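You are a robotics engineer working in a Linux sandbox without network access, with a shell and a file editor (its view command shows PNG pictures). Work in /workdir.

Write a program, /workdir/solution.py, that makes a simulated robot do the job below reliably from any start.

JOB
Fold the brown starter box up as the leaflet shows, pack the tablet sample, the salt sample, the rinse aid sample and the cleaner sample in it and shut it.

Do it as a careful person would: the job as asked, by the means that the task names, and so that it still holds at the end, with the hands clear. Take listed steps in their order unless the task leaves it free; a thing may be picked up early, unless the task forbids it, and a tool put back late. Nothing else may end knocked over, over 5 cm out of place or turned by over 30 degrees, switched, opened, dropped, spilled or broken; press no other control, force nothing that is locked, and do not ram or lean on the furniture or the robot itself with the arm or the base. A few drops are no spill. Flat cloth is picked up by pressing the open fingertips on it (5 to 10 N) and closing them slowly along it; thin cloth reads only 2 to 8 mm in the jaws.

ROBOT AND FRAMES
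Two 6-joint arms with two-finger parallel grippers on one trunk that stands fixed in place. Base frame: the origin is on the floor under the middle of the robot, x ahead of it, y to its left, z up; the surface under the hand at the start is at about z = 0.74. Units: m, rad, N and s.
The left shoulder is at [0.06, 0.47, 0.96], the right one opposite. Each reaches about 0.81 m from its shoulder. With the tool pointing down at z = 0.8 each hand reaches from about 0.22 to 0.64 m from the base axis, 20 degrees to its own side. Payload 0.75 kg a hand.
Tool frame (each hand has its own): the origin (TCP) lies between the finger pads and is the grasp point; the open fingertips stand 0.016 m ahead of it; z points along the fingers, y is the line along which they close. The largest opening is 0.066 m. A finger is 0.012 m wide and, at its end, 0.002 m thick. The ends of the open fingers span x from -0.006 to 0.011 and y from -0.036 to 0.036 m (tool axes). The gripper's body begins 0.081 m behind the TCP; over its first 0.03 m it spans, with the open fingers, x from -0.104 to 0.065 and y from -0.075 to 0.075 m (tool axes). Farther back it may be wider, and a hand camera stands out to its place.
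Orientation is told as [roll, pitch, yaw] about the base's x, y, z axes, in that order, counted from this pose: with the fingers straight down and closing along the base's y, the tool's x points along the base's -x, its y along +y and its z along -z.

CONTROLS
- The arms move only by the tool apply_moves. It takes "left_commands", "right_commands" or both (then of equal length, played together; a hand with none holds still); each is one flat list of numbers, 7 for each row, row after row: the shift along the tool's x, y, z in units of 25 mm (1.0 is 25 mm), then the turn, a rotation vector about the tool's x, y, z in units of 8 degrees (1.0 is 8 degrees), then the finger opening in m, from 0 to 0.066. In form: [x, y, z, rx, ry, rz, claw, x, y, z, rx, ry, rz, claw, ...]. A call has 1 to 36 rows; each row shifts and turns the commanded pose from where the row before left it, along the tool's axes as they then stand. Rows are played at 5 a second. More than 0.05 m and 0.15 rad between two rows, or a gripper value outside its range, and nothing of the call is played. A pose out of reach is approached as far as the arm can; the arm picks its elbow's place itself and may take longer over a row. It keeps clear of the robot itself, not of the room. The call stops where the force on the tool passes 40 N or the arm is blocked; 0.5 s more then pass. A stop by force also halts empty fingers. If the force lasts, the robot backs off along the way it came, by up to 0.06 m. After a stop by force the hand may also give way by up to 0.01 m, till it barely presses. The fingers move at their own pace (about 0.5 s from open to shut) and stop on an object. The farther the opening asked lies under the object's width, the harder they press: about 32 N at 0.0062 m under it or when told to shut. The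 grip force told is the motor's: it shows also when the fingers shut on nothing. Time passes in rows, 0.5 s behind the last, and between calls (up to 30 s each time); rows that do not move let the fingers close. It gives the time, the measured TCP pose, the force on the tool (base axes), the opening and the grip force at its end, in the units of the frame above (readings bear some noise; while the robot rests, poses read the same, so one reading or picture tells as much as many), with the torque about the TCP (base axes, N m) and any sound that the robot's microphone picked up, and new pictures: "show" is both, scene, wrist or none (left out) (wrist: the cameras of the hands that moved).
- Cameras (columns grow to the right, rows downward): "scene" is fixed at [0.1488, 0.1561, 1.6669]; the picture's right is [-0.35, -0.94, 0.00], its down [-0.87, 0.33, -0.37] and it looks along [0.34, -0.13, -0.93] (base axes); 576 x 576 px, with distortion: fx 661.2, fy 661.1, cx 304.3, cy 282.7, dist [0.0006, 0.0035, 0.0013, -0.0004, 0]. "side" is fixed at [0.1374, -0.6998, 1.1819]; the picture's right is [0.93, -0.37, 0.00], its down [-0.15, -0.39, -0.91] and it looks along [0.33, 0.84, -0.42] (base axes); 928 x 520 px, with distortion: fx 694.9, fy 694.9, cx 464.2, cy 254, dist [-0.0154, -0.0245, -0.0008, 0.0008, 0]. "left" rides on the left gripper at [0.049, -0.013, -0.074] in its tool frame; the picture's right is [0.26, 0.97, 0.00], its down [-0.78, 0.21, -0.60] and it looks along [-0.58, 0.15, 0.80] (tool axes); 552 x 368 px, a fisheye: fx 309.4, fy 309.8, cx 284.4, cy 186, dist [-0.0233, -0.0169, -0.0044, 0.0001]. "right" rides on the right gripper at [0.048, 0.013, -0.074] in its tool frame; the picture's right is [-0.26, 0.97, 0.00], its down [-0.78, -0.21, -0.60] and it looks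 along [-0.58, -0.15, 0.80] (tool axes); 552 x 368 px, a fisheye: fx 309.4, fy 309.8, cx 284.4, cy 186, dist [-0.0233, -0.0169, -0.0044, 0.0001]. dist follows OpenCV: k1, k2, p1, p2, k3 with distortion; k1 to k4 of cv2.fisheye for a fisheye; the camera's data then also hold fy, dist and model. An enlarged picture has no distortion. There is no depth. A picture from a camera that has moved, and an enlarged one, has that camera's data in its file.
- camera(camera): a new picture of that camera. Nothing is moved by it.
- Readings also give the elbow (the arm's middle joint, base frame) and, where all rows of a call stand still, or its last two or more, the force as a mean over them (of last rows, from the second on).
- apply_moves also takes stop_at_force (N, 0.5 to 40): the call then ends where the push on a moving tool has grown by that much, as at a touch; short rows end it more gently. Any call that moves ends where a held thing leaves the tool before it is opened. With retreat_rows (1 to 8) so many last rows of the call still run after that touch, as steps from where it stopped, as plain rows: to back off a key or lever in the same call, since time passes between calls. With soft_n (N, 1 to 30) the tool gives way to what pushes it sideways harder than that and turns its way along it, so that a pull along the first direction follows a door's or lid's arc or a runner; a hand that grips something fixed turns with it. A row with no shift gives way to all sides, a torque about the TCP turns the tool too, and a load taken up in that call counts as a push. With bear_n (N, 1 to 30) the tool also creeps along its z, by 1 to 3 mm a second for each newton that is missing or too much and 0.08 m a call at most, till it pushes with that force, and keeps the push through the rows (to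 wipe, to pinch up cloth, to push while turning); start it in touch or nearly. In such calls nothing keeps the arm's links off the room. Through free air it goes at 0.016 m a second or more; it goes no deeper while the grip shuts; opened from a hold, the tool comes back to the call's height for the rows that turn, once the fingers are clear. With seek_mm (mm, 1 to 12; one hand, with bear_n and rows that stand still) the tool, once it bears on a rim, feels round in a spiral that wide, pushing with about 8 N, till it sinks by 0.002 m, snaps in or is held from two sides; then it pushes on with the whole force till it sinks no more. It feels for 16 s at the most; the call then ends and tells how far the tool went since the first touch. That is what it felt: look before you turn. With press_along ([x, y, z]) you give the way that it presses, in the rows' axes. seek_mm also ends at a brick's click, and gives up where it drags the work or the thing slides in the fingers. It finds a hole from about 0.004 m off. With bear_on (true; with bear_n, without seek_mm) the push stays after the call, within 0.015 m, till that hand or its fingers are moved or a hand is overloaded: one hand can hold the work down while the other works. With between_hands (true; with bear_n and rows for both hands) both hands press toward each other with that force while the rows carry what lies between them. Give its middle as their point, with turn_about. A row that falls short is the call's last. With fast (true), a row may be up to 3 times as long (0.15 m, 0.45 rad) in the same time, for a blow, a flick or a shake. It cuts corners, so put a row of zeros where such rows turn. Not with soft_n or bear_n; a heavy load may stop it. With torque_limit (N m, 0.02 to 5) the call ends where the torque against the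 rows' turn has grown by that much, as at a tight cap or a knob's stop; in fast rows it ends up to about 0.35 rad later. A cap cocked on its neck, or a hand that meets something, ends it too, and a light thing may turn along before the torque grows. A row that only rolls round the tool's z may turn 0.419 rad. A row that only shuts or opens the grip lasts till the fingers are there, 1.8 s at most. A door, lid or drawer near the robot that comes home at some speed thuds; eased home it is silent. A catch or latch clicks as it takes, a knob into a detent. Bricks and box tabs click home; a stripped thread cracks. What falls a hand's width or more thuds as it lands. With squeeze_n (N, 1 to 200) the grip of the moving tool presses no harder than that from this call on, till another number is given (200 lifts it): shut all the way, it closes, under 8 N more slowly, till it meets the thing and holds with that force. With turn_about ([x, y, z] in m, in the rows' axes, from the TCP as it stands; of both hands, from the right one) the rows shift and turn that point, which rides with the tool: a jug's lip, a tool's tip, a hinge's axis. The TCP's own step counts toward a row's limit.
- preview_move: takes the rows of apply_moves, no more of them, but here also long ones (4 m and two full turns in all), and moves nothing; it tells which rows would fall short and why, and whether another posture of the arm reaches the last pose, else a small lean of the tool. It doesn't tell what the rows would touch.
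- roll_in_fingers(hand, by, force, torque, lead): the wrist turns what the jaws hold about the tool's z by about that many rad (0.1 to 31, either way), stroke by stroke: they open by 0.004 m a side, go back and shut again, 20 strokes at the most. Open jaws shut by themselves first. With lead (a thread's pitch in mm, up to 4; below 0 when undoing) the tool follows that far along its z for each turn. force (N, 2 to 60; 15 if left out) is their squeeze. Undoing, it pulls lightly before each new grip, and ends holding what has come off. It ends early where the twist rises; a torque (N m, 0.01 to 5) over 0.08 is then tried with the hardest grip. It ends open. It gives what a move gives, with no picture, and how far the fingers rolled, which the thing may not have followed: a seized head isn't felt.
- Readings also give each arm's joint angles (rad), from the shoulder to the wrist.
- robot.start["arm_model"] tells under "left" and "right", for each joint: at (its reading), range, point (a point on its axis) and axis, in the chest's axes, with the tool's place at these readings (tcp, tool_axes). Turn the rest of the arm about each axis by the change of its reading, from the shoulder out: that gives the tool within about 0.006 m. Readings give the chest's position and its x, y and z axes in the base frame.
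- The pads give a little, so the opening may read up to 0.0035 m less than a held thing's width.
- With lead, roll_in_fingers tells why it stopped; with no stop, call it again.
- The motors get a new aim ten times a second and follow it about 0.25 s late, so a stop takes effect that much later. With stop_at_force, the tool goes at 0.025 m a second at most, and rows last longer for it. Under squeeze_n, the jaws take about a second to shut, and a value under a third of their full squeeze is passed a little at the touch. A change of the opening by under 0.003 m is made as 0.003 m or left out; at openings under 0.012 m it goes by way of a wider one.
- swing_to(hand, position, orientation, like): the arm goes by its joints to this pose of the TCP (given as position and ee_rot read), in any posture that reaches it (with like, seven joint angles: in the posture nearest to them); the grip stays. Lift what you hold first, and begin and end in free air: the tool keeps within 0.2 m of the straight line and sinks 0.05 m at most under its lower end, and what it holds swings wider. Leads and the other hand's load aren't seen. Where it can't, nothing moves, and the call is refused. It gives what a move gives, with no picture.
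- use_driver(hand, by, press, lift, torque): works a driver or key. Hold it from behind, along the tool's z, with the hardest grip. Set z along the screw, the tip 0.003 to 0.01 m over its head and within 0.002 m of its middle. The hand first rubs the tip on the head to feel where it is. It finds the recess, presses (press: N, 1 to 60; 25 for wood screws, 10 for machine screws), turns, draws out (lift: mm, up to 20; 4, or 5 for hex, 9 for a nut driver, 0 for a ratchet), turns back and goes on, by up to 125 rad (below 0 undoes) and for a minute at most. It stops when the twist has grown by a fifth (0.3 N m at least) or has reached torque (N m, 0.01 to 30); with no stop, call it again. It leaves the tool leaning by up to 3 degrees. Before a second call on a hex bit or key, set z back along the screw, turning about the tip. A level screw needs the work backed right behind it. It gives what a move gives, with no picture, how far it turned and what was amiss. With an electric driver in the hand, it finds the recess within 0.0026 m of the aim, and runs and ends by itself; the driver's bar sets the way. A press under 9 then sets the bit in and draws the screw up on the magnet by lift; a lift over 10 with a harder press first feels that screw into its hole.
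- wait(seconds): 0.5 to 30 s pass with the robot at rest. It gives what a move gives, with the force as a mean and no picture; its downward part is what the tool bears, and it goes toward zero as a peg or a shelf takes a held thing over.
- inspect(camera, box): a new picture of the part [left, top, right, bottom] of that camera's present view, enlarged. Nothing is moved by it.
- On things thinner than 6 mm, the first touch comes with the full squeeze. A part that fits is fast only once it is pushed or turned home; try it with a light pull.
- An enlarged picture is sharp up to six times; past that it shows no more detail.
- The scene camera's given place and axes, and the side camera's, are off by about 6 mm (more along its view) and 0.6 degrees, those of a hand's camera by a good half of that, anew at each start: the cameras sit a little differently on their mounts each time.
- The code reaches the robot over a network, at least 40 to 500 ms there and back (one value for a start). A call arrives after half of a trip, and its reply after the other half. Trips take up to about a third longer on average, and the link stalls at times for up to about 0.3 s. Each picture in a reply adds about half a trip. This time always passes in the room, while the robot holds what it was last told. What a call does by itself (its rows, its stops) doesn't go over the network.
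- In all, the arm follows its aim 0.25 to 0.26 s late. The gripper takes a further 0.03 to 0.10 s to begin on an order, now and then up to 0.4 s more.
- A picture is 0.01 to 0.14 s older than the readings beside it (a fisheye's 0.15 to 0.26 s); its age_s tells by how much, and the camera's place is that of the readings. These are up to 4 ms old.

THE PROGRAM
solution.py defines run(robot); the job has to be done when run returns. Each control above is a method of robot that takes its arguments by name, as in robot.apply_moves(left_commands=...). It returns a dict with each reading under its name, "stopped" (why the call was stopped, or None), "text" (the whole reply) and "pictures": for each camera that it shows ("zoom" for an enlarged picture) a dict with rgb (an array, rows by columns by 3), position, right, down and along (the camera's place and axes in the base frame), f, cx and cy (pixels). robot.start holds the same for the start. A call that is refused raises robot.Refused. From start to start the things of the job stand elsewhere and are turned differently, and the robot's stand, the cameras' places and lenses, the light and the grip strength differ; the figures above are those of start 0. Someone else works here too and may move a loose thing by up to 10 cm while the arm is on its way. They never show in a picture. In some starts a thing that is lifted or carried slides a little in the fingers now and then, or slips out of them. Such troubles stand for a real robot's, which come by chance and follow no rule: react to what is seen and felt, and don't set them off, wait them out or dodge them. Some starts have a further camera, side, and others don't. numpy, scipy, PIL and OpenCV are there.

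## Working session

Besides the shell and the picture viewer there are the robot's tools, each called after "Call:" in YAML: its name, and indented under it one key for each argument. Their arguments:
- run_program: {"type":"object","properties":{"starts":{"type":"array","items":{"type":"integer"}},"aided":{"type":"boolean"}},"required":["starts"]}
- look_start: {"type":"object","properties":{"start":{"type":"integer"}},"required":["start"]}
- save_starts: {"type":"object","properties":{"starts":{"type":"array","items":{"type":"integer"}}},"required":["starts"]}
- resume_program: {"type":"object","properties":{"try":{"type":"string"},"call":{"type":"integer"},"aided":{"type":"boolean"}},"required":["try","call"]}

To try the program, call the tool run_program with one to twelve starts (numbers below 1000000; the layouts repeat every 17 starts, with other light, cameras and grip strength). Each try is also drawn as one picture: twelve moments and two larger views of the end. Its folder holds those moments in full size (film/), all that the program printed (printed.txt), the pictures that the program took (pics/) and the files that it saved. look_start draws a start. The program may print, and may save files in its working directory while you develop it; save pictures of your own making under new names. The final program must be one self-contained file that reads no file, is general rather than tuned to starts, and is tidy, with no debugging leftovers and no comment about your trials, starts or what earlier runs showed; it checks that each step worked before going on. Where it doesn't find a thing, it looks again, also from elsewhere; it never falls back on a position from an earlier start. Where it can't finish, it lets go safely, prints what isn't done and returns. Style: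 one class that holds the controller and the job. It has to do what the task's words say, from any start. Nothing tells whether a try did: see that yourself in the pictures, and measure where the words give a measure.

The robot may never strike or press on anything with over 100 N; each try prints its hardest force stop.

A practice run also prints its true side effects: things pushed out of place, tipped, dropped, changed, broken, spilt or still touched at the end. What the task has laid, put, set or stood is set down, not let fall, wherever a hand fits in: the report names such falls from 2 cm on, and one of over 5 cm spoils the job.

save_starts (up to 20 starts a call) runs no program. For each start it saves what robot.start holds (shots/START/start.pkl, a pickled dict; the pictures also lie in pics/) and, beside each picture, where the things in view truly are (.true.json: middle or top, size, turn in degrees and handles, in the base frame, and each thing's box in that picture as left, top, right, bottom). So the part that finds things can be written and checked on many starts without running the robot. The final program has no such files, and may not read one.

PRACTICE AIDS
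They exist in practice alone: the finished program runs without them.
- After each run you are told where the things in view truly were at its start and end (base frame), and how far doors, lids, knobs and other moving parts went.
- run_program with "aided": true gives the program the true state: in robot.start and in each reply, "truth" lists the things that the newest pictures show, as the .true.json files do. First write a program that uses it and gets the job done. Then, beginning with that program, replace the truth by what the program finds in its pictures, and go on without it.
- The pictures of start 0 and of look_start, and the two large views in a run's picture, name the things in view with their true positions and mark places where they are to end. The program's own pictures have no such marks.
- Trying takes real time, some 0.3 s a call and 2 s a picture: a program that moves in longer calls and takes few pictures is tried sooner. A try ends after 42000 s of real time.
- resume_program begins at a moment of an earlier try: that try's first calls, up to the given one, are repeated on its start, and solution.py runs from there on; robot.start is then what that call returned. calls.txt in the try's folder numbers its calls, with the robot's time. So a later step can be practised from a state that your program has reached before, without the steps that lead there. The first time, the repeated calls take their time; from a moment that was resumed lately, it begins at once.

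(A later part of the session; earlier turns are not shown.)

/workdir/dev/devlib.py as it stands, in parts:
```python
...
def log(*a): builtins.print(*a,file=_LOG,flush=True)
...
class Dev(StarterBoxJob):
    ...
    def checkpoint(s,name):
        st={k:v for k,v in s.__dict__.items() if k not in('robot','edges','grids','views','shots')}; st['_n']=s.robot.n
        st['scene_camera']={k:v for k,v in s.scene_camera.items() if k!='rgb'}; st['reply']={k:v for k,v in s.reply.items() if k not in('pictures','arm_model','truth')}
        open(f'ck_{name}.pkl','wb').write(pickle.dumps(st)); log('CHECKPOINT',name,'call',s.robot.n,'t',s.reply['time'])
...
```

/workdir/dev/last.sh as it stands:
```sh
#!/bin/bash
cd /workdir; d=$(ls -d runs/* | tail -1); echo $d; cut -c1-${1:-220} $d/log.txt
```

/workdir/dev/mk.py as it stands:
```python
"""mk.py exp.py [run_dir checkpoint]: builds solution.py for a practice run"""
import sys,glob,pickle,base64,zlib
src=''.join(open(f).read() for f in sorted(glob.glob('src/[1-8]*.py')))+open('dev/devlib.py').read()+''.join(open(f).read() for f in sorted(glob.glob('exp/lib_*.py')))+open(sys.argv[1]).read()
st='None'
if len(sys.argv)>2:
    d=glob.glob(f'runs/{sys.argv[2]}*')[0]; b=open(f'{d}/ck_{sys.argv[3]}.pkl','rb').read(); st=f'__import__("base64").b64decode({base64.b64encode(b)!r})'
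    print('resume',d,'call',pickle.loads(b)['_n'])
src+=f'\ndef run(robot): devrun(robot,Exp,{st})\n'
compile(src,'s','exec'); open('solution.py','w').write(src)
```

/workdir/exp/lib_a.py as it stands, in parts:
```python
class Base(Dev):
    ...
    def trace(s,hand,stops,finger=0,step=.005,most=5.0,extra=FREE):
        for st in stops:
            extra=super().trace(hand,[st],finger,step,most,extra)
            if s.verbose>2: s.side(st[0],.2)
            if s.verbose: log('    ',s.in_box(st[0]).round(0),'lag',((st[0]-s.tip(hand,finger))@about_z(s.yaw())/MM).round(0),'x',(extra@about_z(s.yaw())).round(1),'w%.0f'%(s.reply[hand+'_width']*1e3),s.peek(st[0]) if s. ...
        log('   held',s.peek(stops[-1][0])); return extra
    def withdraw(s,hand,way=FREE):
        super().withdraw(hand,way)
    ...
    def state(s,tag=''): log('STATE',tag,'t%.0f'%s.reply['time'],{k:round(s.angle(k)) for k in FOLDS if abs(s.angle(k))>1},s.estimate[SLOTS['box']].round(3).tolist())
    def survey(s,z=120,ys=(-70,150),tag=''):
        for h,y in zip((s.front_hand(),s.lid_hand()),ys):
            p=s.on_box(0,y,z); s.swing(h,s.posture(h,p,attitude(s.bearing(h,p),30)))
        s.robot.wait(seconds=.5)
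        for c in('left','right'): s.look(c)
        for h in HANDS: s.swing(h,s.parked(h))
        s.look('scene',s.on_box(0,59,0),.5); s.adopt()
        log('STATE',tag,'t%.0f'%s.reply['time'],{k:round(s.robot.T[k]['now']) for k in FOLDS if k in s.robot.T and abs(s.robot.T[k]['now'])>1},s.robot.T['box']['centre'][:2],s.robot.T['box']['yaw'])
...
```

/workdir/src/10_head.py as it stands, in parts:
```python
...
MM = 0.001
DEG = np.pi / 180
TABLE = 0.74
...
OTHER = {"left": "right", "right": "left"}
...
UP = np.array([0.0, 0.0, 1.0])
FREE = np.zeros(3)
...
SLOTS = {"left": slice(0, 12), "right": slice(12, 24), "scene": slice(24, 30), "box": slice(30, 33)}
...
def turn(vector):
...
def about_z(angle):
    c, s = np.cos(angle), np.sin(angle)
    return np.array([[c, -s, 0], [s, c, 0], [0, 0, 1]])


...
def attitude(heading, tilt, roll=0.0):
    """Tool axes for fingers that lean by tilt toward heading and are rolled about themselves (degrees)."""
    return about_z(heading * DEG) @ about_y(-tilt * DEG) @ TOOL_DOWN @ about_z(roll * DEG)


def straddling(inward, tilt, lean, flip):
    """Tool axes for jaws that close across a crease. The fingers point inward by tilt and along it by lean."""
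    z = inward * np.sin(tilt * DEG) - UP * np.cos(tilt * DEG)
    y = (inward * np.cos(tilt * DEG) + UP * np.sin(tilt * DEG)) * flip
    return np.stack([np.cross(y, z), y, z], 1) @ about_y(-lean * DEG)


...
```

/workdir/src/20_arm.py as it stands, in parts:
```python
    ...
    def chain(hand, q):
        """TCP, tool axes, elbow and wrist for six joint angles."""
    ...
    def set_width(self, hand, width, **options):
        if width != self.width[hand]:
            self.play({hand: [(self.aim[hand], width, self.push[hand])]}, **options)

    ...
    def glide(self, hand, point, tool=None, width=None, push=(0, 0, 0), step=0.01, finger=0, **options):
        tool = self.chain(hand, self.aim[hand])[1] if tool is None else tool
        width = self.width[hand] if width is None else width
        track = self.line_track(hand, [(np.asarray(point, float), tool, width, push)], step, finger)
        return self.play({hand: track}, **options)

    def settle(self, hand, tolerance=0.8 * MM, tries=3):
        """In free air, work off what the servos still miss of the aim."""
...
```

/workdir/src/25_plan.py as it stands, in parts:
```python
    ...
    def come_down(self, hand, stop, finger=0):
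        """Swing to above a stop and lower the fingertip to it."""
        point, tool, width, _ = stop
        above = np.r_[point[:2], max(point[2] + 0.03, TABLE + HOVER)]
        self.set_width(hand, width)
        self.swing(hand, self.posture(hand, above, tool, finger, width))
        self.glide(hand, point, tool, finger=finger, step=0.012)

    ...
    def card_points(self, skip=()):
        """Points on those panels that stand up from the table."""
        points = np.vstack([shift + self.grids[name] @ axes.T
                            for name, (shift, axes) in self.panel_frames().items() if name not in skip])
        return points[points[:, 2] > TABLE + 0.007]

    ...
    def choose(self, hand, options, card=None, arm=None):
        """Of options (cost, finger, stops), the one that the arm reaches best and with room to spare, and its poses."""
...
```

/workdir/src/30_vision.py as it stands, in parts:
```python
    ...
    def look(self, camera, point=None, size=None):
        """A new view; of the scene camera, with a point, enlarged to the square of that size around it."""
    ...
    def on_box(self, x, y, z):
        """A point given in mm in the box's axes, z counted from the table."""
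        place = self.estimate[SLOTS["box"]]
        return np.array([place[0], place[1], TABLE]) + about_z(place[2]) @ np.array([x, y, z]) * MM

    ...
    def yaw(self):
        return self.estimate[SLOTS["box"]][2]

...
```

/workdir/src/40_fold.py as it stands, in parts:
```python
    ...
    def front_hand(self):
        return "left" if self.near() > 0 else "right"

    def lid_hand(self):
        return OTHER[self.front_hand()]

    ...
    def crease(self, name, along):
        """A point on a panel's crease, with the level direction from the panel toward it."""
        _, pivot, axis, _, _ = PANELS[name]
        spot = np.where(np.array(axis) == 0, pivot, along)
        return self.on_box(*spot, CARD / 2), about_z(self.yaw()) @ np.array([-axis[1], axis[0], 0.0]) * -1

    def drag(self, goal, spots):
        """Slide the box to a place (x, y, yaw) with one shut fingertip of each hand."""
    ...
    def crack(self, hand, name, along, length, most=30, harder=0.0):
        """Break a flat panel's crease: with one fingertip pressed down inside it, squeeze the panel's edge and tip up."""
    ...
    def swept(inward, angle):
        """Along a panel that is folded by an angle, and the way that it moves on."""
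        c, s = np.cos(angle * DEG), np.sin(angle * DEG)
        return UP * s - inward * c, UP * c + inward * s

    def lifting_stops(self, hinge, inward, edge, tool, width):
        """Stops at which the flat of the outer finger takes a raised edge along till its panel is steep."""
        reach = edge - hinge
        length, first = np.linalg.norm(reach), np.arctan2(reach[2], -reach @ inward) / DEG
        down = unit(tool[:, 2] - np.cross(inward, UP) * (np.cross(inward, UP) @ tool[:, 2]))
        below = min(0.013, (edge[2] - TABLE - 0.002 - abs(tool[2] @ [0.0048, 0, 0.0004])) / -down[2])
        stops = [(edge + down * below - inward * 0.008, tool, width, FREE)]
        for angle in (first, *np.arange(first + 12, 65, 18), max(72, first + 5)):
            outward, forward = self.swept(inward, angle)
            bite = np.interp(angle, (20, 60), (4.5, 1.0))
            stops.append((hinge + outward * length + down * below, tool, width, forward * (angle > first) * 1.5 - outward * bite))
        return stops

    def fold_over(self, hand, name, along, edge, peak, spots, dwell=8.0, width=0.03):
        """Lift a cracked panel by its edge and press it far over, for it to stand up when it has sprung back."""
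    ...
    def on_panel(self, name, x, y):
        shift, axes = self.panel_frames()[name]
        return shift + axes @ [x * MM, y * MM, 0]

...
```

View /workdir/runs/044_start3/film.png

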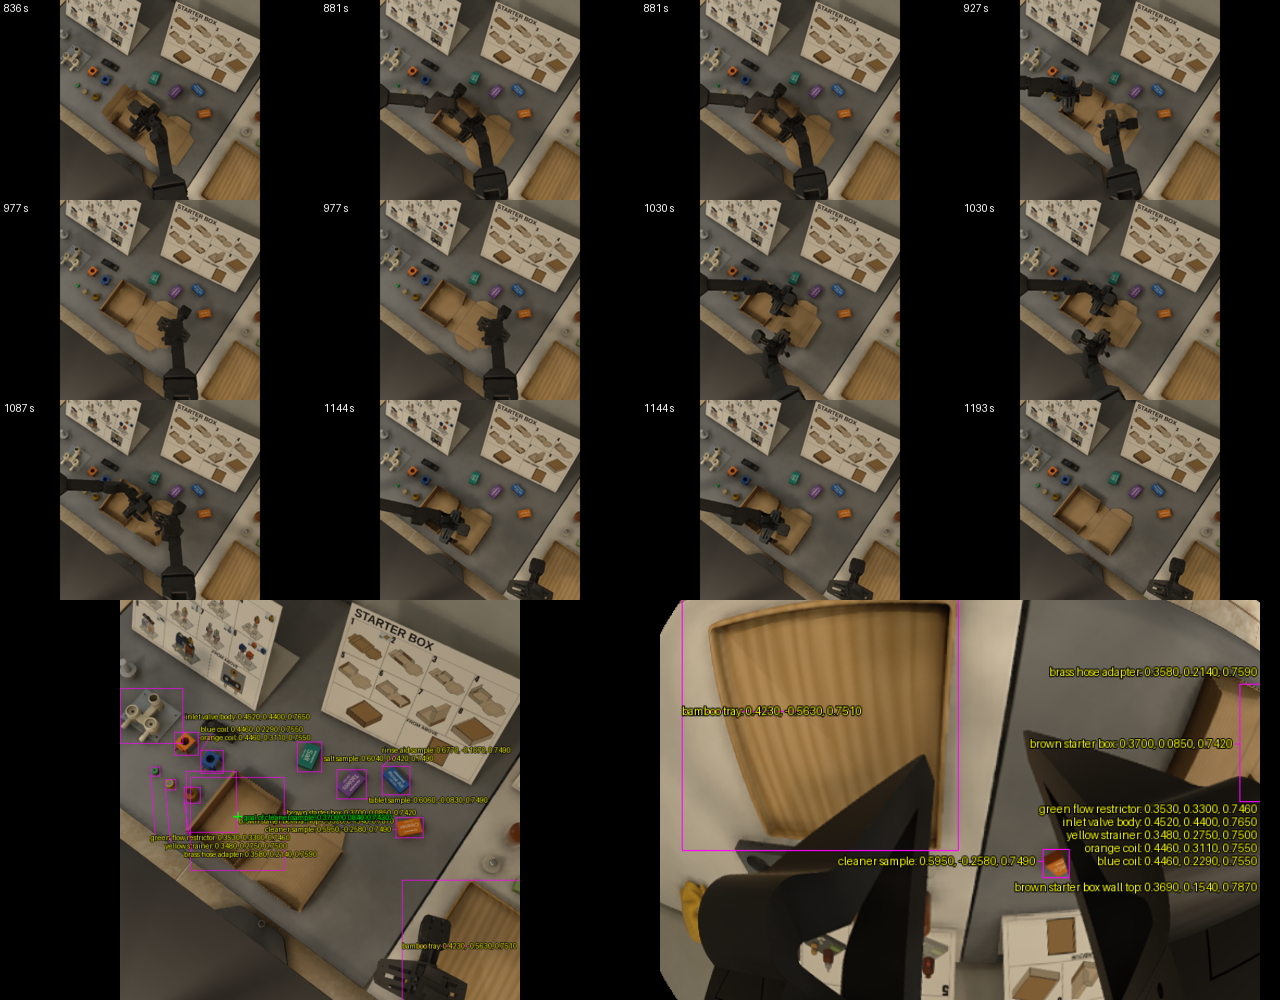

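```bash
cd /workdir; python3 - <<'EOF'
s=open('src/40_fold.py').read()
s=s.replace("stops = [(edge + down * below - inward * 0.008, tool, width, FREE)]","stops = [(edge + down * below - inward * 0.013, tool, width, FREE)]")
s+='''
    # ------------------------------------------------------------------ the lid

    def hold_tray(self):
        """Take a side wall between the jaws, with the hand leaning out of the lid's way."""
        hand, options = self.front_hand(), []
        for name in ("side+", "side-"):
            hinge, inward = self.crease(name, -30)
            for flip in (1, -1):
                for lean in range(-44, 45, 4):
                    tool = straddling(inward, 0, lean, flip)
                    toward_lid = tool[:, 2] @ about_z(self.yaw())[:, 1]
                    if toward_lid > 0.4:
                        options.append((abs(toward_lid - 0.6) * 20, 0, [(hinge + UP * 0.026, tool, 0.03, FREE)]))
        _, stops, poses = self.choose(hand, options, self.card_points(["side+", "side-", "front", "top", "inner", "ear+", "ear-"]))
        point, tool, width, _ = stops[0]
        self.come_down(hand, (point + UP * 0.03, tool, width, FREE))
        self.settle(hand)
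        self.glide(hand, point)
        self.set_width(hand, 0.0, squeeze_n=200)
        self.glide(hand, point, push=-UP * 4)
        return poses

    def raise_back(self, top=55):
        """Take the flap and lift the lid by it, till the back wall's crease has given way."""
        hand = self.lid_hand()
        hinge, inward = self.crease("back", 0)
        grip, options = self.on_panel("flap", 0, 267), []
        for flip in (1, -1):
            for lean in range(-30, 31, 6):
                stops = []
                for angle in (0, 5, 12, 22, 33, 44, top):
                    swing = turn(np.cross(UP, inward) * angle * DEG)
                    tool = straddling(inward, self.angle("flap") * -1 + 90 + angle * 0.15, lean, flip)
                    stops.append((hinge + swing @ (grip - hinge), swing @ tool, 0.0, FREE))
                options.append((abs(lean) / 12, 0, stops))
        _, stops, _ = self.choose(hand, options)
        point, tool, _, _ = stops[0]
        self.come_down(hand, (point + UP * 0.03, tool, 0.04, FREE))
        self.settle(hand)
        self.glide(hand, point)
        self.set_width(hand, 0.0, squeeze_n=12)
        self.trace(hand, stops[1:], most=2.0)
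        self.reply = self.robot.wait(seconds=4)
        self.trace(hand, stops[-2:-4:-1], most=2.0)
        self.set_width(hand, 0.04)
        self.withdraw(hand, -stops[-3][1][:, 2] * 0.04)

    def shut_lid(self):
        """Push the back wall up and the lid over with both open fingertips, and press it home."""
        hand = self.lid_hand()
        hinge, inward = self.crease("back", 0)
        heading = np.arctan2(inward[1], inward[0]) / DEG
        corner = self.on_panel("lid", 0, 249.5)
        reach = corner - hinge
        first = np.arctan2(reach[2], -reach @ inward) / DEG
        options = []
        for roll in (0, 180):
            for veer in range(-30, 31, 10):
                tool = attitude(heading + veer, 35, roll - veer * 0.8)
                stops = [(corner + tool[:, 2] * 0.022 - inward * 0.025, tool, 0.05, FREE)]
                for angle in np.linspace(first, 55, 3):
                    stops.append((hinge + self.swept(inward, angle)[0] * 0.178 + tool[:, 2] * 0.022 - inward * 0.006, tool, 0.05, FREE))
                for angle in (70, 85):
                    outward, forward = self.swept(inward, angle)
                    stops.append((hinge + outward * 0.156 - forward * 0.004, tool, 0.05, forward * 0.5))
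                for angle, back, tilt in ((100, 0, 35), (115, 0, 35), (130, 0, 30), (145, 2, 25), (155, 5, 20), (162, 7, 20),
                                          (168, 7, 20), (174, 5, 20), (180, 2, 20)):
                    outward, forward = self.swept(inward, angle)
                    stops.append((hinge + UP * 0.045 - inward * back * MM + outward * 0.111 - forward * 0.003,
                                  attitude(heading + veer, tilt, roll - veer * 0.8), 0.05, forward * 0.8))
                options.append((abs(veer) / 15, 0, stops))
        _, stops, _ = self.choose(hand, options)
        self.come_down(hand, stops[0])
        extra = self.trace(hand, stops[1:-5], most=2.0)
        self.set_width(OTHER[hand], 0.03)
        self.withdraw(OTHER[hand], -self.chain(OTHER[hand], self.aim[OTHER[hand]])[1][:, 2] * 0.07)
        self.note_lid()
        self.trace(hand, stops[-5:], most=3.0, extra=extra)
        self.trace(hand, [(*stops[-1][:3], -UP * force) for force in (5, 10)], most=2.0)
        self.reply = self.robot.wait(seconds=4)
        self.withdraw(hand)

    def note_lid(self):
        pass
'''
open('src/40_fold.py','w').write(s)
EOF
cat > exp/f9.py <<'EOF'
class Exp(Base):
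    def note_lid(s): s.checkpoint('half')
    def main(s):
        F,B=s.front_hand(),s.lid_hand()
        s.verbose=0; s.only=('wing+','wing-','flap','lid','back')
        s.crack(B,'wing-',196,.0375); s.state('crack')
        s.fold_over(B,'wing-',196,s.on_panel('wing-',-124.5,196),158,[(abs(x-20)/10+abs(y-170)/15,(x,y)) for x in(50,25,0,-20) for y in(130,145,160,175)]); s.state()
        s.survey(); s.checkpoint('wings')
        if s.angle('wing-')<60: return
        s.verbose=2
        s.hold_tray(); log(s.reply[F+'_width']); s.raise_back(); s.state(); s.checkpoint('back')
        s.shut_lid(); s.survey(); s.checkpoint('shut')
EOF
python3 dev/mk.py exp/f9.py 044 wings
```

```text
resume runs/044_start3 call 765
```

Call:
resume_program:
  try: "044_start3"
  call: 765
  aided: true

```text
start 3: the program ran to its end; ended at 1394 s after 146 calls; force stops 3, the hardest at 44 N; side effects: blue coil was pushed out of place; hose adapter was pushed out of place; picture: runs/045_start3/film.png
truly, at the start (base frame, m): brown starter box middle [0.395, -0.025, 0.741], turned 179.0 degrees; tablet sample middle [0.606, -0.083, 0.749], turned 175.0 degrees; brown starter box inside top [0.395, -0.026, 0.743], turned 179.0 degrees; salt sample middle [0.604, 0.042, 0.749], turned -166.0 degrees; rinse aid sample middle [0.677, -0.167, 0.749], turned -104.0 degrees; cleaner sample middle [0.595, -0.258, 0.749], turned 136.0 degrees; brown starter box front wall middle [0.396, 0.07, 0.741], turned to -0.0 degrees (shut 90.0, open 0.0); brown starter box wall top middle [0.396, 0.096, 0.741], turned to -0.0 degrees (shut 90.0, open 0.0); brown starter box right front ear middle [0.282, 0.074, 0.741], turned to -0.0 degrees (shut 90.0, open 0.0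); brown starter box lid middle [0.392, -0.208, 0.741], turned to -0.0 degrees (shut 90.0, open 0.0); brown starter box inner wall middle [0.397, 0.121, 0.741], turned to 0.0 degrees (shut 90.0, open 0.0); brown starter box right side middle [0.28, -0.023, 0.741], turned to 0.0 degrees (shut 90.0, open 0.0); brown starter box lid flap middle [0.391, -0.292, 0.741], turned to 0.0 degrees (shut 90.0, open 0.0); brown starter box right lid wing middle [0.288, -0.209, 0.741], turned to 0.0 degrees (shut 90.0, open 0.0); brown starter box back wall middle [0.393, -0.119, 0.741], turned to -0.0 degrees (shut 90.0, open 0.0); brass hose adapter middle [0.358, 0.212, 0.759], turned -90.0 degrees
truly, at the end (base frame, m): brown starter box middle [0.384, 0.206, 0.741], turned 166.0 degrees; tablet sample middle [0.606, -0.083, 0.749], turned 175.0 degrees; brown starter box inside top [0.383, 0.205, 0.743], turned 166.0 degrees; salt sample middle [0.604, 0.042, 0.749], turned -166.0 degrees; rinse aid sample middle [0.677, -0.167, 0.749], turned -104.0 degrees; cleaner sample middle [0.595, -0.258, 0.749], turned 136.0 degrees; green flow restrictor middle [0.353, 0.33, 0.746], turned -90.0 degrees; brown starter box right front ear middle [0.339, 0.288, 0.765], turned to 89.9 degrees (shut 90.0, open 0.0); yellow strainer middle [0.347, 0.301, 0.75], turned -84.0 degrees; brass hose adapter middle [0.377, 0.301, 0.759], turned -37.0 degrees; brown starter box wall top middle [0.401, 0.273, 0.787], turned to 80.0 degrees (shut 90.0, open 0.0); inlet valve body middle [0.452, 0.44, 0.765], turned -90.0 degrees; brown starter box front wall middle [0.402, 0.276, 0.764], turned to 89.5 degrees (shut 90.0, open 0.0); brown starter box inner wall middle [0.4, 0.269, 0.766],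 turned to 98.9 degrees (shut 90.0, open 0.0); brown starter box right side middle [0.295, 0.229, 0.764], turned to 88.5 degrees (shut 90.0, open 0.0); orange coil middle [0.448, 0.321, 0.755], turned -98.0 degrees
truly, parts that move: brown starter box front wall turns from 90 (shut) to 0 (open) degrees: -0 at the start, -0 to 91.8 on the way, 89.5 at the end; brown starter box wall top turns from 90 (shut) to 0 (open) degrees: -0 at the start, -0 to 97.9 on the way, 80 at the end; brown starter box right front ear turns from 90 (shut) to 0 (open) degrees: -0 at the start, -0 to 101.7 on the way, 89.9 at the end; brown starter box lid turns from 90 (shut) to 0 (open) degrees: -0 at the start, -0 to 43.4 on the way, 22.5 at the end; brown starter box inner wall turns from 90 (shut) to 0 (open) degrees: 0 at the start, 0 to 111.2 on the way, 98.9 at the end; brown starter box right side turns from 90 (shut) to 0 (open) degrees: 0 at the start, 0 to 90.1 on the way, 88.5 at the end; brown starter box lid flap turns from 90 (shut) to 0 (open) degrees: 0 at the start, 0 to 149.7 on the way, 47 at the end; brown starter box right lid wing turns from 90 (shut) to 0 (open) degrees: 0 at the start, 0 to 136.3 on the way, 73.9 at the end
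```

```bash
cd /workdir; dev/last.sh 200
```

```text
runs/045_start3
  choice right cost 0 lacks [0. 0. 0. 0.] at [-70. 196.   3.] z [ 0.  0. -1.] q [ 41.  54.  60.   0.  65. -50.]
STATE crack t1230 {'front': 89, 'top': 80, 'inner': 99, 'flap': 89, 'side+': 90, 'ear+': 90, 'rear+': 82, 'wing+': 80, 'side-': 89, 'ear-': 90, 'rear-': 78, 'wing-': 28} [0.368, 0.086, -3.142]
  choice right cost 4 lacks [0. 0. 0. 0.] at [-127.  196.    8.] z [ 0.36 -0.64 -0.68] q [ 24.  60.  62.  50.  73. 102.]
  choice left cost 2 lacks [0. 0. 0. 0.] at [ 25. 160.   5.] z [-0.07  0.33 -0.94] q [-61.  54.  63.  -8.  44.  22.]
   held {'wing-': 166, 'flap': 89, 'wing+': 80}
STATE  t1277 {'front': 89, 'top': 80, 'inner': 99, 'flap': 89, 'side+': 90, 'ear+': 90, 'rear+': 82, 'wing+': 80, 'side-': 89, 'ear-': 90, 'rear-': 78, 'wing-': 101} [0.371, 0.082, 3.124]
STATE  t1285 {'front': 89, 'top': 80, 'inner': 99, 'flap': 89, 'side+': 90, 'ear+': 90, 'rear+': 82, 'wing+': 80, 'side-': 89, 'ear-': 90, 'rear-': 78, 'wing-': 101} [0.371, 0.082] 179.0
CHECKPOINT wings call 819 t 1285.3
  choice left cost 0 lacks [0. 0. 0. 0.] at [ 92. -30.  27.] z [ 0.    0.59 -0.81] q [-46.  25. 127. -88.  25. 126.]
0.0018
  choice right cost 2 lacks [0. 0. 0. 0.] at [ -0. 250.  19.] z [-0.41 -0.02 -0.91] q [ 54.  28. 116. -44.  28. -87.]
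     [ -0. 248.  34.] lag [-1. -1.  0.] x [-0.5 -0.4 -0.3] w2 {'flap': 87, 'lid': 3, 'wing+': 80, 'wing-': 101}
     [ -0. 242.  56.] lag [-0. -1.  1.] x [-0.4 -0.5  0.1] w2 {'flap': 85, 'lid': 6, 'wing+': 80, 'wing-': 101}
     [ -0. 230.  85.] lag [ 1. -1.  0.] x [-0.3 -0.5  0.2] w2 {'flap': 83, 'lid': 11, 'wing+': 80, 'wing-': 101}
     [ -0. 212. 113.] lag [ 1. -1. -0.] x [-0.3 -0.7  0.1] w2 {'flap': 80, 'lid': 15, 'wing+': 80, 'wing-': 101}
     [ -0. 188. 138.] lag [ 0.  1. -0.] x [-0.1 -0.3  0.1] w2 {'flap': 75, 'lid': 25, 'wing+': 80, 'wing-': 101}
     [ -0. 160. 158.] lag [-0.  0. -0.] x [-0.3 -0.4  0.1] w2 {'flap': 73, 'lid': 25, 'wing+': 80, 'wing-': 101}
   held {'flap': 73, 'lid': 25, 'wing+': 80, 'wing-': 101}
     [ -0. 188. 138.] lag [ 1. -2.  1.] x [ 0.  -0.4  0.3] w2 {'flap': 78, 'lid': 19, 'wing+': 80, 'wing-': 101}
     [ -0. 212. 113.] lag [ 1. -0. -1.] x [ 0.1 -0.4  0.1] w2 {'flap': 80, 'lid': 14, 'wing+': 80, 'wing-': 101}
   held {'flap': 80, 'lid': 14, 'wing+': 80, 'wing-': 101}
STATE  t1333 {'front': 89, 'top': 80, 'inner': 99, 'flap': 89, 'side+': 90, 'ear+': 90, 'rear+': 82, 'wing+': 80, 'side-': 89, 'ear-': 90, 'rear-': 78, 'wing-': 101} [0.371, 0.082, 3.124]
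CHECKPOINT back call 857 t 1333.0
  choice right cost 60 lacks [7. 0. 0. 0.] at [ -4. 263. -17.] z [-0.2  -0.54 -0.82] q [  33.   32.  126.  112.   21. -128.]
   STOP call 860 stopped in row 11 (right hand): the force on the tool passed its limit at 44 N (the readings are from after the stop); the commanded pose is now the m
   STOP call 861 stopped in row 4 (right hand): the force on the tool passed its limit at 44 N (the readings are from after the stop); the commanded pose is now the me
     [ -4. 244. -17.] lag [  4. -17. -24.] x [-0.9 -1.1 -1.4] w50 {'flap': 80, 'lid': 8, 'wing-': 101}
     [ -4. 224.  66.] lag [ 5. -7.  3.] x [-0.2 -1.8 -0.3] w50 {'flap': 80, 'lid': 19, 'wing-': 101}
     [ -4. 168. 129.] lag [-2.  1.  3.] x [ 0.2 -0.8  1.1] w50 {'flap': 80, 'lid': 26, 'wing-': 101, 'wing+': 80}
     [ -0. 129. 147.] lag [-2.  2. -1.] x [ 0.1 -0.7  1. ] w50 {'flap': 80, 'lid': 27, 'wing+': 80, 'wing-': 101}
     [ -0.  89. 157.] lag [-2.  2. -2.] x [-0.  -0.4  0.7] w50 {'flap': 80, 'lid': 27, 'wing+': 80, 'wing-': 101}
     [ -0.  55. 156.] lag [-2.  2. -1.] x [-0.1 -0.2  0.7] w50 {'flap': 80, 'lid': 26, 'wing+': 80, 'wing-': 101}
     [ -0.  27. 148.] lag [-1. -0.  1.] x [-0.4 -0.6  0.7] w50 {'flap': 80, 'lid': 30, 'wing+': 80, 'wing-': 101}
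     [  0.   2. 133.] lag [ 1. -0. -1.] x [-0.5 -0.8  0.5] w50 {'flap': 80, 'lid': 42, 'wing+': 80, 'wing-': 101}
     [  0. -16. 113.] lag [ 10.  -1. -22.] x [-0.5 -1.3 -1.5] w50 {'flap': 80, 'lid': 43, 'wing+': 76, 'wing-': 101}
   held {'flap': 80, 'lid': 43, 'wing+': 76, 'wing-': 101}
CHECKPOINT half call 883 t 1366.8
     [ 2. 46. 96.] lag [-1. -1.  4.] x [-0.6 -1.3 -0.8] w50 {'lid': 42, 'back': 90, 'flap': 46, 'wing+': 76, 'wing-': 101}
     [ 2. 43. 84.] lag [ 0.  3. -4.] x [-0.3 -0.7 -1.2] w50 {'lid': 43, 'back': 91, 'wing+': 76, 'flap': 46, 'wing-': 101}
     [ 2. 40. 73.] lag [  1.   3. -11.] x [-0.6 -1.2 -2.7] w50 {'lid': 43, 'back': 91, 'wing+': 75, 'wing-': 101, 'flap': 47}
     [ 2. 35. 61.] lag [  3.   2. -13.] x [-0.5 -1.1 -2.7] w50 {'lid': 43, 'back': 91, 'wing+': 74, 'wing-': 101, 'flap': 47}
     [ 2. 31. 49.] lag [  4.   2. -12.] x [-0.4 -1.1 -2.8] w50 {'lid': 43, 'back': 91, 'wing-': 101, 'wing+': 74, 'flap': 47}
   held {'lid': 43, 'back': 91, 'wing-': 101, 'wing+': 74, 'flap': 47}
     [ 2. 31. 49.] lag [  4.   2. -12.] x [-0.2 -0.7 -1.9] w50 {'lid': 43, 'back': 91, 'wing-': 101, 'wing+': 74, 'flap': 47}
     [ 2. 31. 49.] lag [ 4. -1. -9.] x [-0.4 -1.  -1.7] w50 {'back': 91, 'lid': 43, 'wing-': 101, 'wing+': 74, 'flap': 47}
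   held {'back': 91, 'lid': 43, 'wing-': 101, 'wing+': 74, 'flap': 47}
STATE  t1394 {'front': 90, 'top': 80, 'inner': 99, 'back': 73, 'lid': 22, 'flap': 47, 'side+': 88, 'ear+': 90, 'rear+': 88, 'wing+': 74, 'side-': 89, 'ear-': 90, 'rear-': 88, 'wing-': 101} [0.384, 0.2
CHECKPOINT shut call 911 t 1394.2
```

```bash
cd /workdir; python3 - <<'EOF'
s=open('src/40_fold.py').read()
s=s.replace("hinge, inward = self.crease(name, -30)","hinge, inward = self.crease(name, -44)")
s=s.replace("for lean in range(-44, 45, 4):","for lean in range(-46, 47, 4):")
s=s.replace("abs(toward_lid - 0.6) * 20, 0, [(hinge + UP * 0.026,","abs(toward_lid - 0.68) * 60, 0, [(hinge + UP * 0.029,")
a=s.index("    def raise_back("); b=s.index("        _, stops, _ = self.choose(hand, options)\n        point, tool, _, _ = stops[0]")
s=s[:a]+'''    def raise_back(self, top=24):
        """Take the flap and lift the lid by it, so that it stays high enough for the fingers to get under it."""
        hand, inward = self.lid_hand(), self.crease("back", 0)[1]
        path = []
        for angle in np.linspace(0, top, 5):
            self.estimate[SLOTS["back"]], self.estimate[SLOTS["lid"]] = angle * DEG, 0.65 * angle * DEG
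            path.append((self.on_panel("flap", 0, 267), 90 - self.angle("flap") - 1.75 * angle))
        self.estimate[SLOTS["back"]] = self.estimate[SLOTS["lid"]] = 0
        options = [(abs(lean) / 12, 0, [(point, straddling(inward, tilt, lean, flip), 0.0, FREE) for point, tilt in path])
                   for flip in (1, -1) for lean in range(-30, 31, 6)]
'''+s[b:]
s=s.replace('''        self.trace(hand, stops[-2:-4:-1], most=2.0)
        self.set_width(hand, 0.04)
        self.withdraw(hand, -stops[-3][1][:, 2] * 0.04)
''','''        self.trace(hand, stops[-2:-3:-1], most=2.0)
        self.set_width(hand, 0.04)
        self.withdraw(hand, -stops[-2][1][:, 2] * 0.04)
        self.estimate[SLOTS["back"]], self.estimate[SLOTS["lid"]] = 0.6 * top * DEG, 0.35 * top * DEG
''')
open('src/40_fold.py','w').write(s)
EOF
cat > exp/f9.py <<'EOF'
class Exp(Base):
    def note_lid(s): s.checkpoint('half')
    def main(s):
        F,B=s.front_hand(),s.lid_hand()
        s.verbose=0; s.only=('wing+','wing-','flap','lid','back')
        s.drag(np.array([.39,.04,np.pi]),{F:(0,10),B:(0,180)}); s.survey()
        s.fold_over(B,'wing+',196,s.on_panel('wing+',124.5,196),168,[(abs(x+20)/10+abs(y-170)/15,(x,y)) for x in(-50,-25,0,20) for y in(130,145,160,175)]); s.state()
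        s.survey(); s.checkpoint('wings')
        s.verbose=2
        s.hold_tray(); log(s.reply[F+'_width']); s.raise_back(); s.state(); s.look('scene',s.on_box(0,59,0),.5); s.checkpoint('back')
        s.shut_lid(); s.survey(); s.checkpoint('shut')
EOF
python3 dev/mk.py exp/f9.py 045 wings
```

```text
resume runs/045_start3 call 819
```

Call:
resume_program:
  try: "045_start3"
  call: 819
  aided: true

```text
start 3: the program ran to its end; ended at 1478 s after 150 calls; force stops 0; side effects: none; picture: runs/046_start3/film.png
truly, at the start (base frame, m): brown starter box middle [0.395, -0.025, 0.741], turned 179.0 degrees; tablet sample middle [0.606, -0.083, 0.749], turned 175.0 degrees; brown starter box inside top [0.395, -0.026, 0.743], turned 179.0 degrees; salt sample middle [0.604, 0.042, 0.749], turned -166.0 degrees; rinse aid sample middle [0.677, -0.167, 0.749], turned -104.0 degrees; cleaner sample middle [0.595, -0.258, 0.749], turned 136.0 degrees; brown starter box front wall middle [0.396, 0.07, 0.741], turned to -0.0 degrees (shut 90.0, open 0.0); brown starter box wall top middle [0.396, 0.096, 0.741], turned to -0.0 degrees (shut 90.0, open 0.0); brown starter box right front ear middle [0.282, 0.074, 0.741], turned to -0.0 degrees (shut 90.0, open 0.0); brown starter box lid middle [0.392, -0.208, 0.741], turned to -0.0 degrees (shut 90.0, open 0.0); brown starter box inner wall middle [0.397, 0.121, 0.741], turned to 0.0 degrees (shut 90.0, open 0.0); brown starter box right side middle [0.28, -0.023, 0.741], turned to 0.0 degrees (shut 90.0, open 0.0); brown starter box lid flap middle [0.391, -0.292, 0.741], turned to 0.0 degrees (shut 90.0, open 0.0); brown starter box right lid wing middle [0.288, -0.209, 0.741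], turned to 0.0 degrees (shut 90.0, open 0.0); brown starter box back wall middle [0.393, -0.119, 0.741], turned to -0.0 degrees (shut 90.0, open 0.0); brass hose adapter middle [0.358, 0.212, 0.759], turned -90.0 degrees
truly, at the end (base frame, m): brown starter box middle [0.391, 0.052, 0.741], turned 180.0 degrees; tablet sample middle [0.606, -0.083, 0.749], turned 175.0 degrees; brown starter box inside top [0.391, 0.05, 0.743], turned 180.0 degrees; salt sample middle [0.604, 0.042, 0.749], turned -166.0 degrees; rinse aid sample middle [0.677, -0.167, 0.749], turned -104.0 degrees; cleaner sample middle [0.595, -0.258, 0.749], turned 136.0 degrees; green flow restrictor middle [0.353, 0.33, 0.746], turned -90.0 degrees; inlet valve body middle [0.452, 0.44, 0.765], turned -90.0 degrees; yellow strainer middle [0.348, 0.275, 0.75], turned -90.0 degrees; orange coil middle [0.446, 0.311, 0.755], turned -95.0 degrees; bamboo tray middle [0.423, -0.563, 0.751], turned -90.0 degrees; steel plunger middle [0.433, 0.588, 0.765], turned -90.0 degrees; brass hose adapter middle [0.358, 0.214, 0.759], turned -89.0 degrees; brown starter box lid flap middle [0.389, -0.194, 0.785], turned to 88.8 degrees (shut 90.0, open 0.0); plunger block middle [0.433, 0.61, 0.748], turned -90.0 degrees; blue coil middle [0.446, 0.229, 0.755], turned -83.0 degrees
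truly, parts that move: brown starter box front wall turns from 90 (shut) to 0 (open) degrees: -0 at the start, -0 to 89.4 on the way, 89.4 at the end; brown starter box wall top turns from 90 (shut) to 0 (open) degrees: -0 at the start, -0 to 81 on the way, 81 at the end; brown starter box right front ear turns from 90 (shut) to 0 (open) degrees: -0 at the start, -0 to 89.6 on the way, 89.6 at the end; brown starter box lid turns from 90 (shut) to 0 (open) degrees: -0 at the start, -2.3 to 13.8 on the way, -0.1 at the end; brown starter box inner wall turns from 90 (shut) to 0 (open) degrees: 0 at the start, 0 to 99 on the way, 98 at the end; brown starter box right side turns from 90 (shut) to 0 (open) degrees: 0 at the start, 0 to 90.6 on the way, 89.5 at the end; brown starter box lid flap turns from 90 (shut) to 0 (open) degrees: 0 at the start, 0 to 114.6 on the way, 88.8 at the end; brown starter box right lid wing turns from 90 (shut) to 0 (open) degrees: 0 at the start, 0 to 162 on the way, 96.7 at the end
```

```bash
cd /workdir; dev/last.sh 200
```

```text
runs/046_start3
  choice left cost 0 lacks [0. 0. 0. 0.] at [ 0. 10.  3.] z [-0.16  0.2  -0.97] q [-52.  38.  95.  -0.  32.   1.]
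  choice right cost 0 lacks [0. 0. 0. 0.] at [ -0. 180.   3.] z [-0.17 -0.19 -0.97] q [ 51.  35. 101.  -2.  29.   4.]
STATE  t1326 {'front': 89, 'top': 80, 'inner': 99, 'flap': 89, 'side+': 90, 'ear+': 90, 'rear+': 82, 'wing+': 80, 'side-': 89, 'ear-': 90, 'rear-': 78, 'wing-': 101} [0.392, 0.043] 180.0
  choice right cost 0 lacks [0. 0. 0. 0.] at [100. 196.  27.] z [-0.47  0.   -0.88] q [ 66.  24. 121. -50.  34.  18.]
  choice left cost 12 lacks [0. 0. 0. 0.] at [ -0. 130.   7.] z [-0.01  0.71 -0.71] q [-51.  56.  71. -61.  30.  87.]
   held {'wing+': 160, 'flap': 89, 'wing-': 101}
STATE  t1371 {'front': 89, 'top': 80, 'inner': 99, 'flap': 89, 'side+': 90, 'ear+': 90, 'rear+': 82, 'wing+': 97, 'side-': 89, 'ear-': 90, 'rear-': 78, 'wing-': 101} [0.392, 0.042, 3.142]
STATE  t1379 {'front': 89, 'top': 80, 'inner': 99, 'flap': 89, 'side+': 90, 'ear+': 90, 'rear+': 82, 'wing+': 97, 'side-': 89, 'ear-': 90, 'rear-': 78, 'wing-': 101} [0.392, 0.042] 180.0
CHECKPOINT wings call 884 t 1379.4
  choice left cost 1 lacks [0. 0. 0. 0.] at [ 92. -44.  30.] z [-0.    0.67 -0.74] q [-45.  28. 123. -97.  28. 134.]
0.0018
  choice right cost 0 lacks [0. 0. 0. 0.] at [  0. 250.  19.] z [ 0.   -0.02 -1.  ] q [ 38.  31. 103.   2.  45.  36.]
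     [  0. 245.  46.] lag [-2.  4.  1.] x [0.1 0.6 0.5] w2 {'flap': 88, 'lid': 4, 'wing+': 97, 'wing-': 101}
     [  0. 235.  73.] lag [-3.  3.  1.] x [0.  1.  0.8] w2 {'flap': 88, 'lid': 8, 'wing+': 97, 'wing-': 101}
     [  0. 222.  97.] lag [-2.  3.  1.] x [-0.   1.4  1. ] w2 {'flap': 89, 'lid': 11, 'wing+': 97, 'wing-': 101}
     [  0. 204. 118.] lag [-2.  2. -0.] x [-0.2  1.6  0.8] w2 {'flap': 90, 'lid': 14, 'wing+': 97, 'wing-': 101}
   held {'flap': 90, 'lid': 14, 'wing+': 97, 'wing-': 101}
     [  0. 222.  97.] lag [-2.  1.  2.] x [-0.   0.1  0.5] w2 {'flap': 92, 'lid': 7, 'wing+': 97, 'wing-': 101}
   held {'flap': 92, 'lid': 7, 'wing+': 97, 'wing-': 101}
STATE  t1419 {'front': 89, 'top': 80, 'inner': 99, 'back': 14, 'lid': 8, 'flap': 89, 'side+': 90, 'ear+': 90, 'rear+': 82, 'wing+': 97, 'side-': 89, 'ear-': 90, 'rear-': 78, 'wing-': 101} [0.392, 0.04
CHECKPOINT back call 915 t 1419.3
  choice right cost 0 lacks [0. 0. 0. 0.] at [  0. 250.  46.] z [ 0.   -0.57 -0.82] q [  23.   25.  118.   60.   38. -116.]
     [ -0. 231.  46.] lag [ 0. -3.  2.] x [ 0.  -0.3  0.4] w50 {'flap': 115, 'wing+': 97, 'wing-': 101}
     [ -0. 205.  93.] lag [-0.  1. -1.] x [-0.1 -0.3  0. ] w50 {'flap': 89, 'wing+': 97, 'wing-': 101}
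     [ -0. 167. 129.] lag [-0. -0.  0.] x [-0.2 -0.3  0.1] w50 {'flap': 89, 'wing+': 97}
     [ -0. 129. 147.] lag [-1.  2. -1.] x [0.  0.2 0.2] w50 {'wing+': 97}
     [ -0.  89. 157.] lag [-1.  1. -0.] x [0.  0.3 0.2] w50 {'back': 8}
     [ -0.  55. 156.] lag [-2.  2. -0.] x [0.1 0.7 0.3] w50 {'back': 8}
     [ -0.  27. 148.] lag [ 0. -0.  1.] x [0.2 0.8 0.6] w50 {'back': 8}
     [ -0.   2. 133.] lag [ 0. -0.  0.] x [0.2 0.9 0.6] w50 {}
     [  0. -16. 113.] lag [ 1. -1. -0.] x [0.1 0.4 0.4] w50 {}
   held {}
CHECKPOINT half call 941 t 1451.3
     [ -1. -13.  96.] lag [ 1. -1.  1.] x [0.1 0.3 0.6] w50 {'back': 8}
     [ -1. -16.  84.] lag [ 1. -1. -0.] x [0.  0.1 0.5] w50 {'back': 8}
     [ -1. -19.  73.] lag [ 2. -1. -1.] x [ 0.  -0.1  0.2] w50 {'back': 8}
     [ -1. -24.  61.] lag [ 1. -0.  1.] x [0.3 0.2 0.5] w50 {'back': 8}
     [ -1. -27.  49.] lag [ 1. -1.  0.] x [0.4 0.3 0.7] w50 {'back': 8}
   held {'back': 8}
     [ -1. -27.  49.] lag [ 1. -7. 16.] x [0.3 0.3 2. ] w50 {'back': 8}
     [ -1. -27.  49.] lag [ -0. -12.  28.] x [0.2 0.3 2. ] w50 {'back': 8}
   held {'back': 8}
STATE  t1477 {'front': 89, 'top': 81, 'inner': 98, 'back': 8, 'flap': 89, 'side+': 90, 'ear+': 90, 'rear+': 82, 'wing+': 97, 'side-': 89, 'ear-': 90, 'rear-': 79, 'wing-': 101} [0.391, 0.052] 180.0
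CHECKPOINT shut call 969 t 1477.4
```

```bash
cd /workdir; python3 - <<'EOF'
s=open('src/40_fold.py').read()
a=s.index("                stops = [(corner + tool[:, 2] * 0.022"); b=s.index("                for angle in (70, 85):")
s=s[:a]+'''                under = corner + tool[:, 2] * min(0.03, (corner[2] - TABLE - 0.007) / -tool[2, 2])
                stops = [(under - inward * 0.035, tool, 0.05, FREE), (under - inward * 0.006, tool, 0.05, FREE)]
                for angle in np.linspace(first, 55, 4)[1:]:
                    stops.append((hinge + self.swept(inward, angle)[0] * 0.176 + tool[:, 2] * 0.022 - inward * 0.006, tool, 0.05, FREE))
'''+s[b:]
s=s.replace("def raise_back(self, top=24)","def raise_back(self, top=32)")
s=s.replace("= 0.6 * top * DEG, 0.35 * top * DEG","= 0.4 * top * DEG, 0.1 * top * DEG")
open('src/40_fold.py','w').write(s)
EOF
cat > exp/f9.py <<'EOF'
class Exp(Base):
    def note_lid(s): s.checkpoint('half')
    def main(s):
        F,B=s.front_hand(),s.lid_hand()
        s.verbose=2; s.only=('wing+','wing-','flap','lid','back')
        s.estimate[SLOTS['back']]=8*DEG; s.estimate[SLOTS['lid']]=0
        s.shut_lid(); s.survey(); s.checkpoint('shut')
EOF
python3 dev/mk.py exp/f9.py 046 back
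```

```text
resume runs/046_start3 call 915
```

Call:
resume_program:
  try: "046_start3"
  call: 915
  aided: true

```text
start 3: the program ran to its end; ended at 1480 s after 56 calls; force stops 0; side effects: none; picture: runs/047_start3/film.png
truly, at the start (base frame, m): brown starter box middle [0.395, -0.025, 0.741], turned 179.0 degrees; tablet sample middle [0.606, -0.083, 0.749], turned 175.0 degrees; brown starter box inside top [0.395, -0.026, 0.743], turned 179.0 degrees; salt sample middle [0.604, 0.042, 0.749], turned -166.0 degrees; rinse aid sample middle [0.677, -0.167, 0.749], turned -104.0 degrees; cleaner sample middle [0.595, -0.258, 0.749], turned 136.0 degrees; brown starter box front wall middle [0.396, 0.07, 0.741], turned to -0.0 degrees (shut 90.0, open 0.0); brown starter box wall top middle [0.396, 0.096, 0.741], turned to -0.0 degrees (shut 90.0, open 0.0); brown starter box right front ear middle [0.282, 0.074, 0.741], turned to -0.0 degrees (shut 90.0, open 0.0); brown starter box lid middle [0.392, -0.208, 0.741], turned to -0.0 degrees (shut 90.0, open 0.0); brown starter box inner wall middle [0.397, 0.121, 0.741], turned to 0.0 degrees (shut 90.0, open 0.0); brown starter box right side middle [0.28, -0.023, 0.741], turned to 0.0 degrees (shut 90.0, open 0.0); brown starter box lid flap middle [0.391, -0.292, 0.741], turned to 0.0 degrees (shut 90.0, open 0.0); brown starter box right lid wing middle [0.288, -0.209, 0.741], turned to 0.0 degrees (shut 90.0, open 0.0); brown starter box back wall middle [0.393, -0.119, 0.741], turned to -0.0 degrees (shut 90.0, open 0.0); brass hose adapter middle [0.358, 0.212, 0.759], turned -90.0 degrees
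truly, at the end (base frame, m): brown starter box middle [0.396, 0.054, 0.741], turned 179.0 degrees; tablet sample middle [0.606, -0.083, 0.749], turned 175.0 degrees; brown starter box inside top [0.396, 0.053, 0.743], turned 179.0 degrees; salt sample middle [0.604, 0.042, 0.749], turned -166.0 degrees; rinse aid sample middle [0.677, -0.167, 0.749], turned -104.0 degrees; cleaner sample middle [0.595, -0.258, 0.749], turned 136.0 degrees; green flow restrictor middle [0.353, 0.33, 0.746], turned -90.0 degrees; inlet valve body middle [0.452, 0.44, 0.765], turned -90.0 degrees; yellow strainer middle [0.348, 0.275, 0.75], turned -90.0 degrees; orange coil middle [0.446, 0.311, 0.755], turned -95.0 degrees; bamboo tray middle [0.423, -0.563, 0.751], turned -90.0 degrees; steel plunger middle [0.433, 0.588, 0.765], turned -90.0 degrees; brass hose adapter middle [0.358, 0.214, 0.759], turned -89.0 degrees; brown starter box lid flap middle [0.393, -0.165, 0.834], turned to 88.9 degrees (shut 90.0, open 0.0); plunger block middle [0.433, 0.61, 0.748], turned -90.0 degrees; blue coil middle [0.446, 0.229, 0.755], turned -83.0 degrees
truly, parts that move: brown starter box front wall turns from 90 (shut) to 0 (open) degrees: -0 at the start, -0 to 89.4 on the way, 89.4 at the end; brown starter box wall top turns from 90 (shut) to 0 (open) degrees: -0 at the start, -0 to 82.1 on the way, 82.1 at the end; brown starter box right front ear turns from 90 (shut) to 0 (open) degrees: -0 at the start, -0 to 89.6 on the way, 89.6 at the end; brown starter box lid turns from 90 (shut) to 0 (open) degrees: -0 at the start, -2.3 to 59.9 on the way, 25.4 at the end; brown starter box inner wall turns from 90 (shut) to 0 (open) degrees: 0 at the start, 0 to 99 on the way, 96.9 at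 the end; brown starter box right side turns from 90 (shut) to 0 (open) degrees: 0 at the start, 0 to 90.6 on the way, 89.4 at the end; brown starter box lid flap turns from 90 (shut) to 0 (open) degrees: 0 at the start, 0 to 92.3 on the way, 88.9 at the end; brown starter box right lid wing turns from 90 (shut) to 0 (open) degrees: 0 at the start, 0 to 162 on the way, 96.7 at the end
```

```bash
cd /workdir; dev/last.sh 200
```

```text
runs/047_start3
  choice right cost 0 lacks [0. 0. 0. 0.] at [  0. 269.   7.] z [ 0.   -0.57 -0.82] q [  20.   31.  120.   67.   36. -128.]
     [  0. 240.   7.] lag [ 3. -8.  1.] x [-0.5 -1.8 -0.8] w50 {'flap': 89, 'lid': -2, 'wing+': 97, 'wing-': 101}
     [ -0. 226.  54.] lag [  8. -11.   0.] x [-0.1 -1.8 -0.8] w50 {'flap': 89, 'lid': 6, 'wing+': 97, 'wing-': 101}
     [ -0. 201.  95.] lag [ 4. -3. -2.] x [-0.1 -1.7 -1.1] w50 {'flap': 89, 'lid': 24, 'wing+': 97, 'wing-': 101}
     [ -0. 166. 128.] lag [-2.  1.  1.] x [-0.4 -1.7 -0.9] w50 {'flap': 89, 'lid': 42, 'wing+': 97, 'wing-': 101}
     [ -0. 129. 147.] lag [-3.  3.  1.] x [-0.4 -1.  -0.3] w50 {'flap': 89, 'lid': 60, 'wing+': 97, 'wing-': 101}
     [ -0.  89. 157.] lag [-3.  4. -1.] x [-0.3 -0.3 -0.1] w50 {'flap': 89, 'lid': 26, 'wing+': 97}
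     [ -0.  55. 156.] lag [-2.  2.  0.] x [-0.4 -0.1  0.1] w50 {'lid': 26}
     [ -0.  27. 148.] lag [-0. -0.  0.] x [-0.5 -0.2  0.1] w50 {'back': 6}
     [ -0.   2. 133.] lag [-0. -0. -0.] x [-0.7 -0.5 -0.1] w50 {}
     [  0. -16. 113.] lag [ 2. -1.  0.] x [-0.6 -0.5 -0.1] w50 {}
   held {}
CHECKPOINT half call 943 t 1454.3
     [  4. -11.  96.] lag [ 1. -1. -0.] x [-0.9 -1.2 -0.4] w50 {'back': 7}
     [  4. -14.  84.] lag [ 3.  2. -4.] x [-0.1 -0.1 -0.6] w50 {'back': 7}
     [  4. -17.  73.] lag [ 0. -2.  3.] x [-0.1 -0.2 -0.1] w50 {'back': 7}
     [  4. -22.  61.] lag [ 0. -0.  1.] x [0.  0.  0.2] w50 {'back': 7}
     [  4. -25.  49.] lag [ 0. -2.  1.] x [-0.5 -1.  -0.2] w50 {'back': 7}
   held {'back': 7}
     [  4. -25.  49.] lag [ 1. -7. 15.] x [0.1 0.1 2. ] w50 {'back': 7}
     [  4. -25.  49.] lag [ -2. -13.  30.] x [0.1 0.1 2. ] w50 {'back': 7}
   held {'back': 7}
STATE  t1480 {'front': 89, 'top': 82, 'inner': 97, 'back': 7, 'lid': 25, 'flap': 89, 'side+': 89, 'ear+': 90, 'rear+': 82, 'wing+': 97, 'side-': 89, 'ear-': 90, 'rear-': 79, 'wing-': 101} [0.396, 0.05
CHECKPOINT shut call 971 t 1480.3
```

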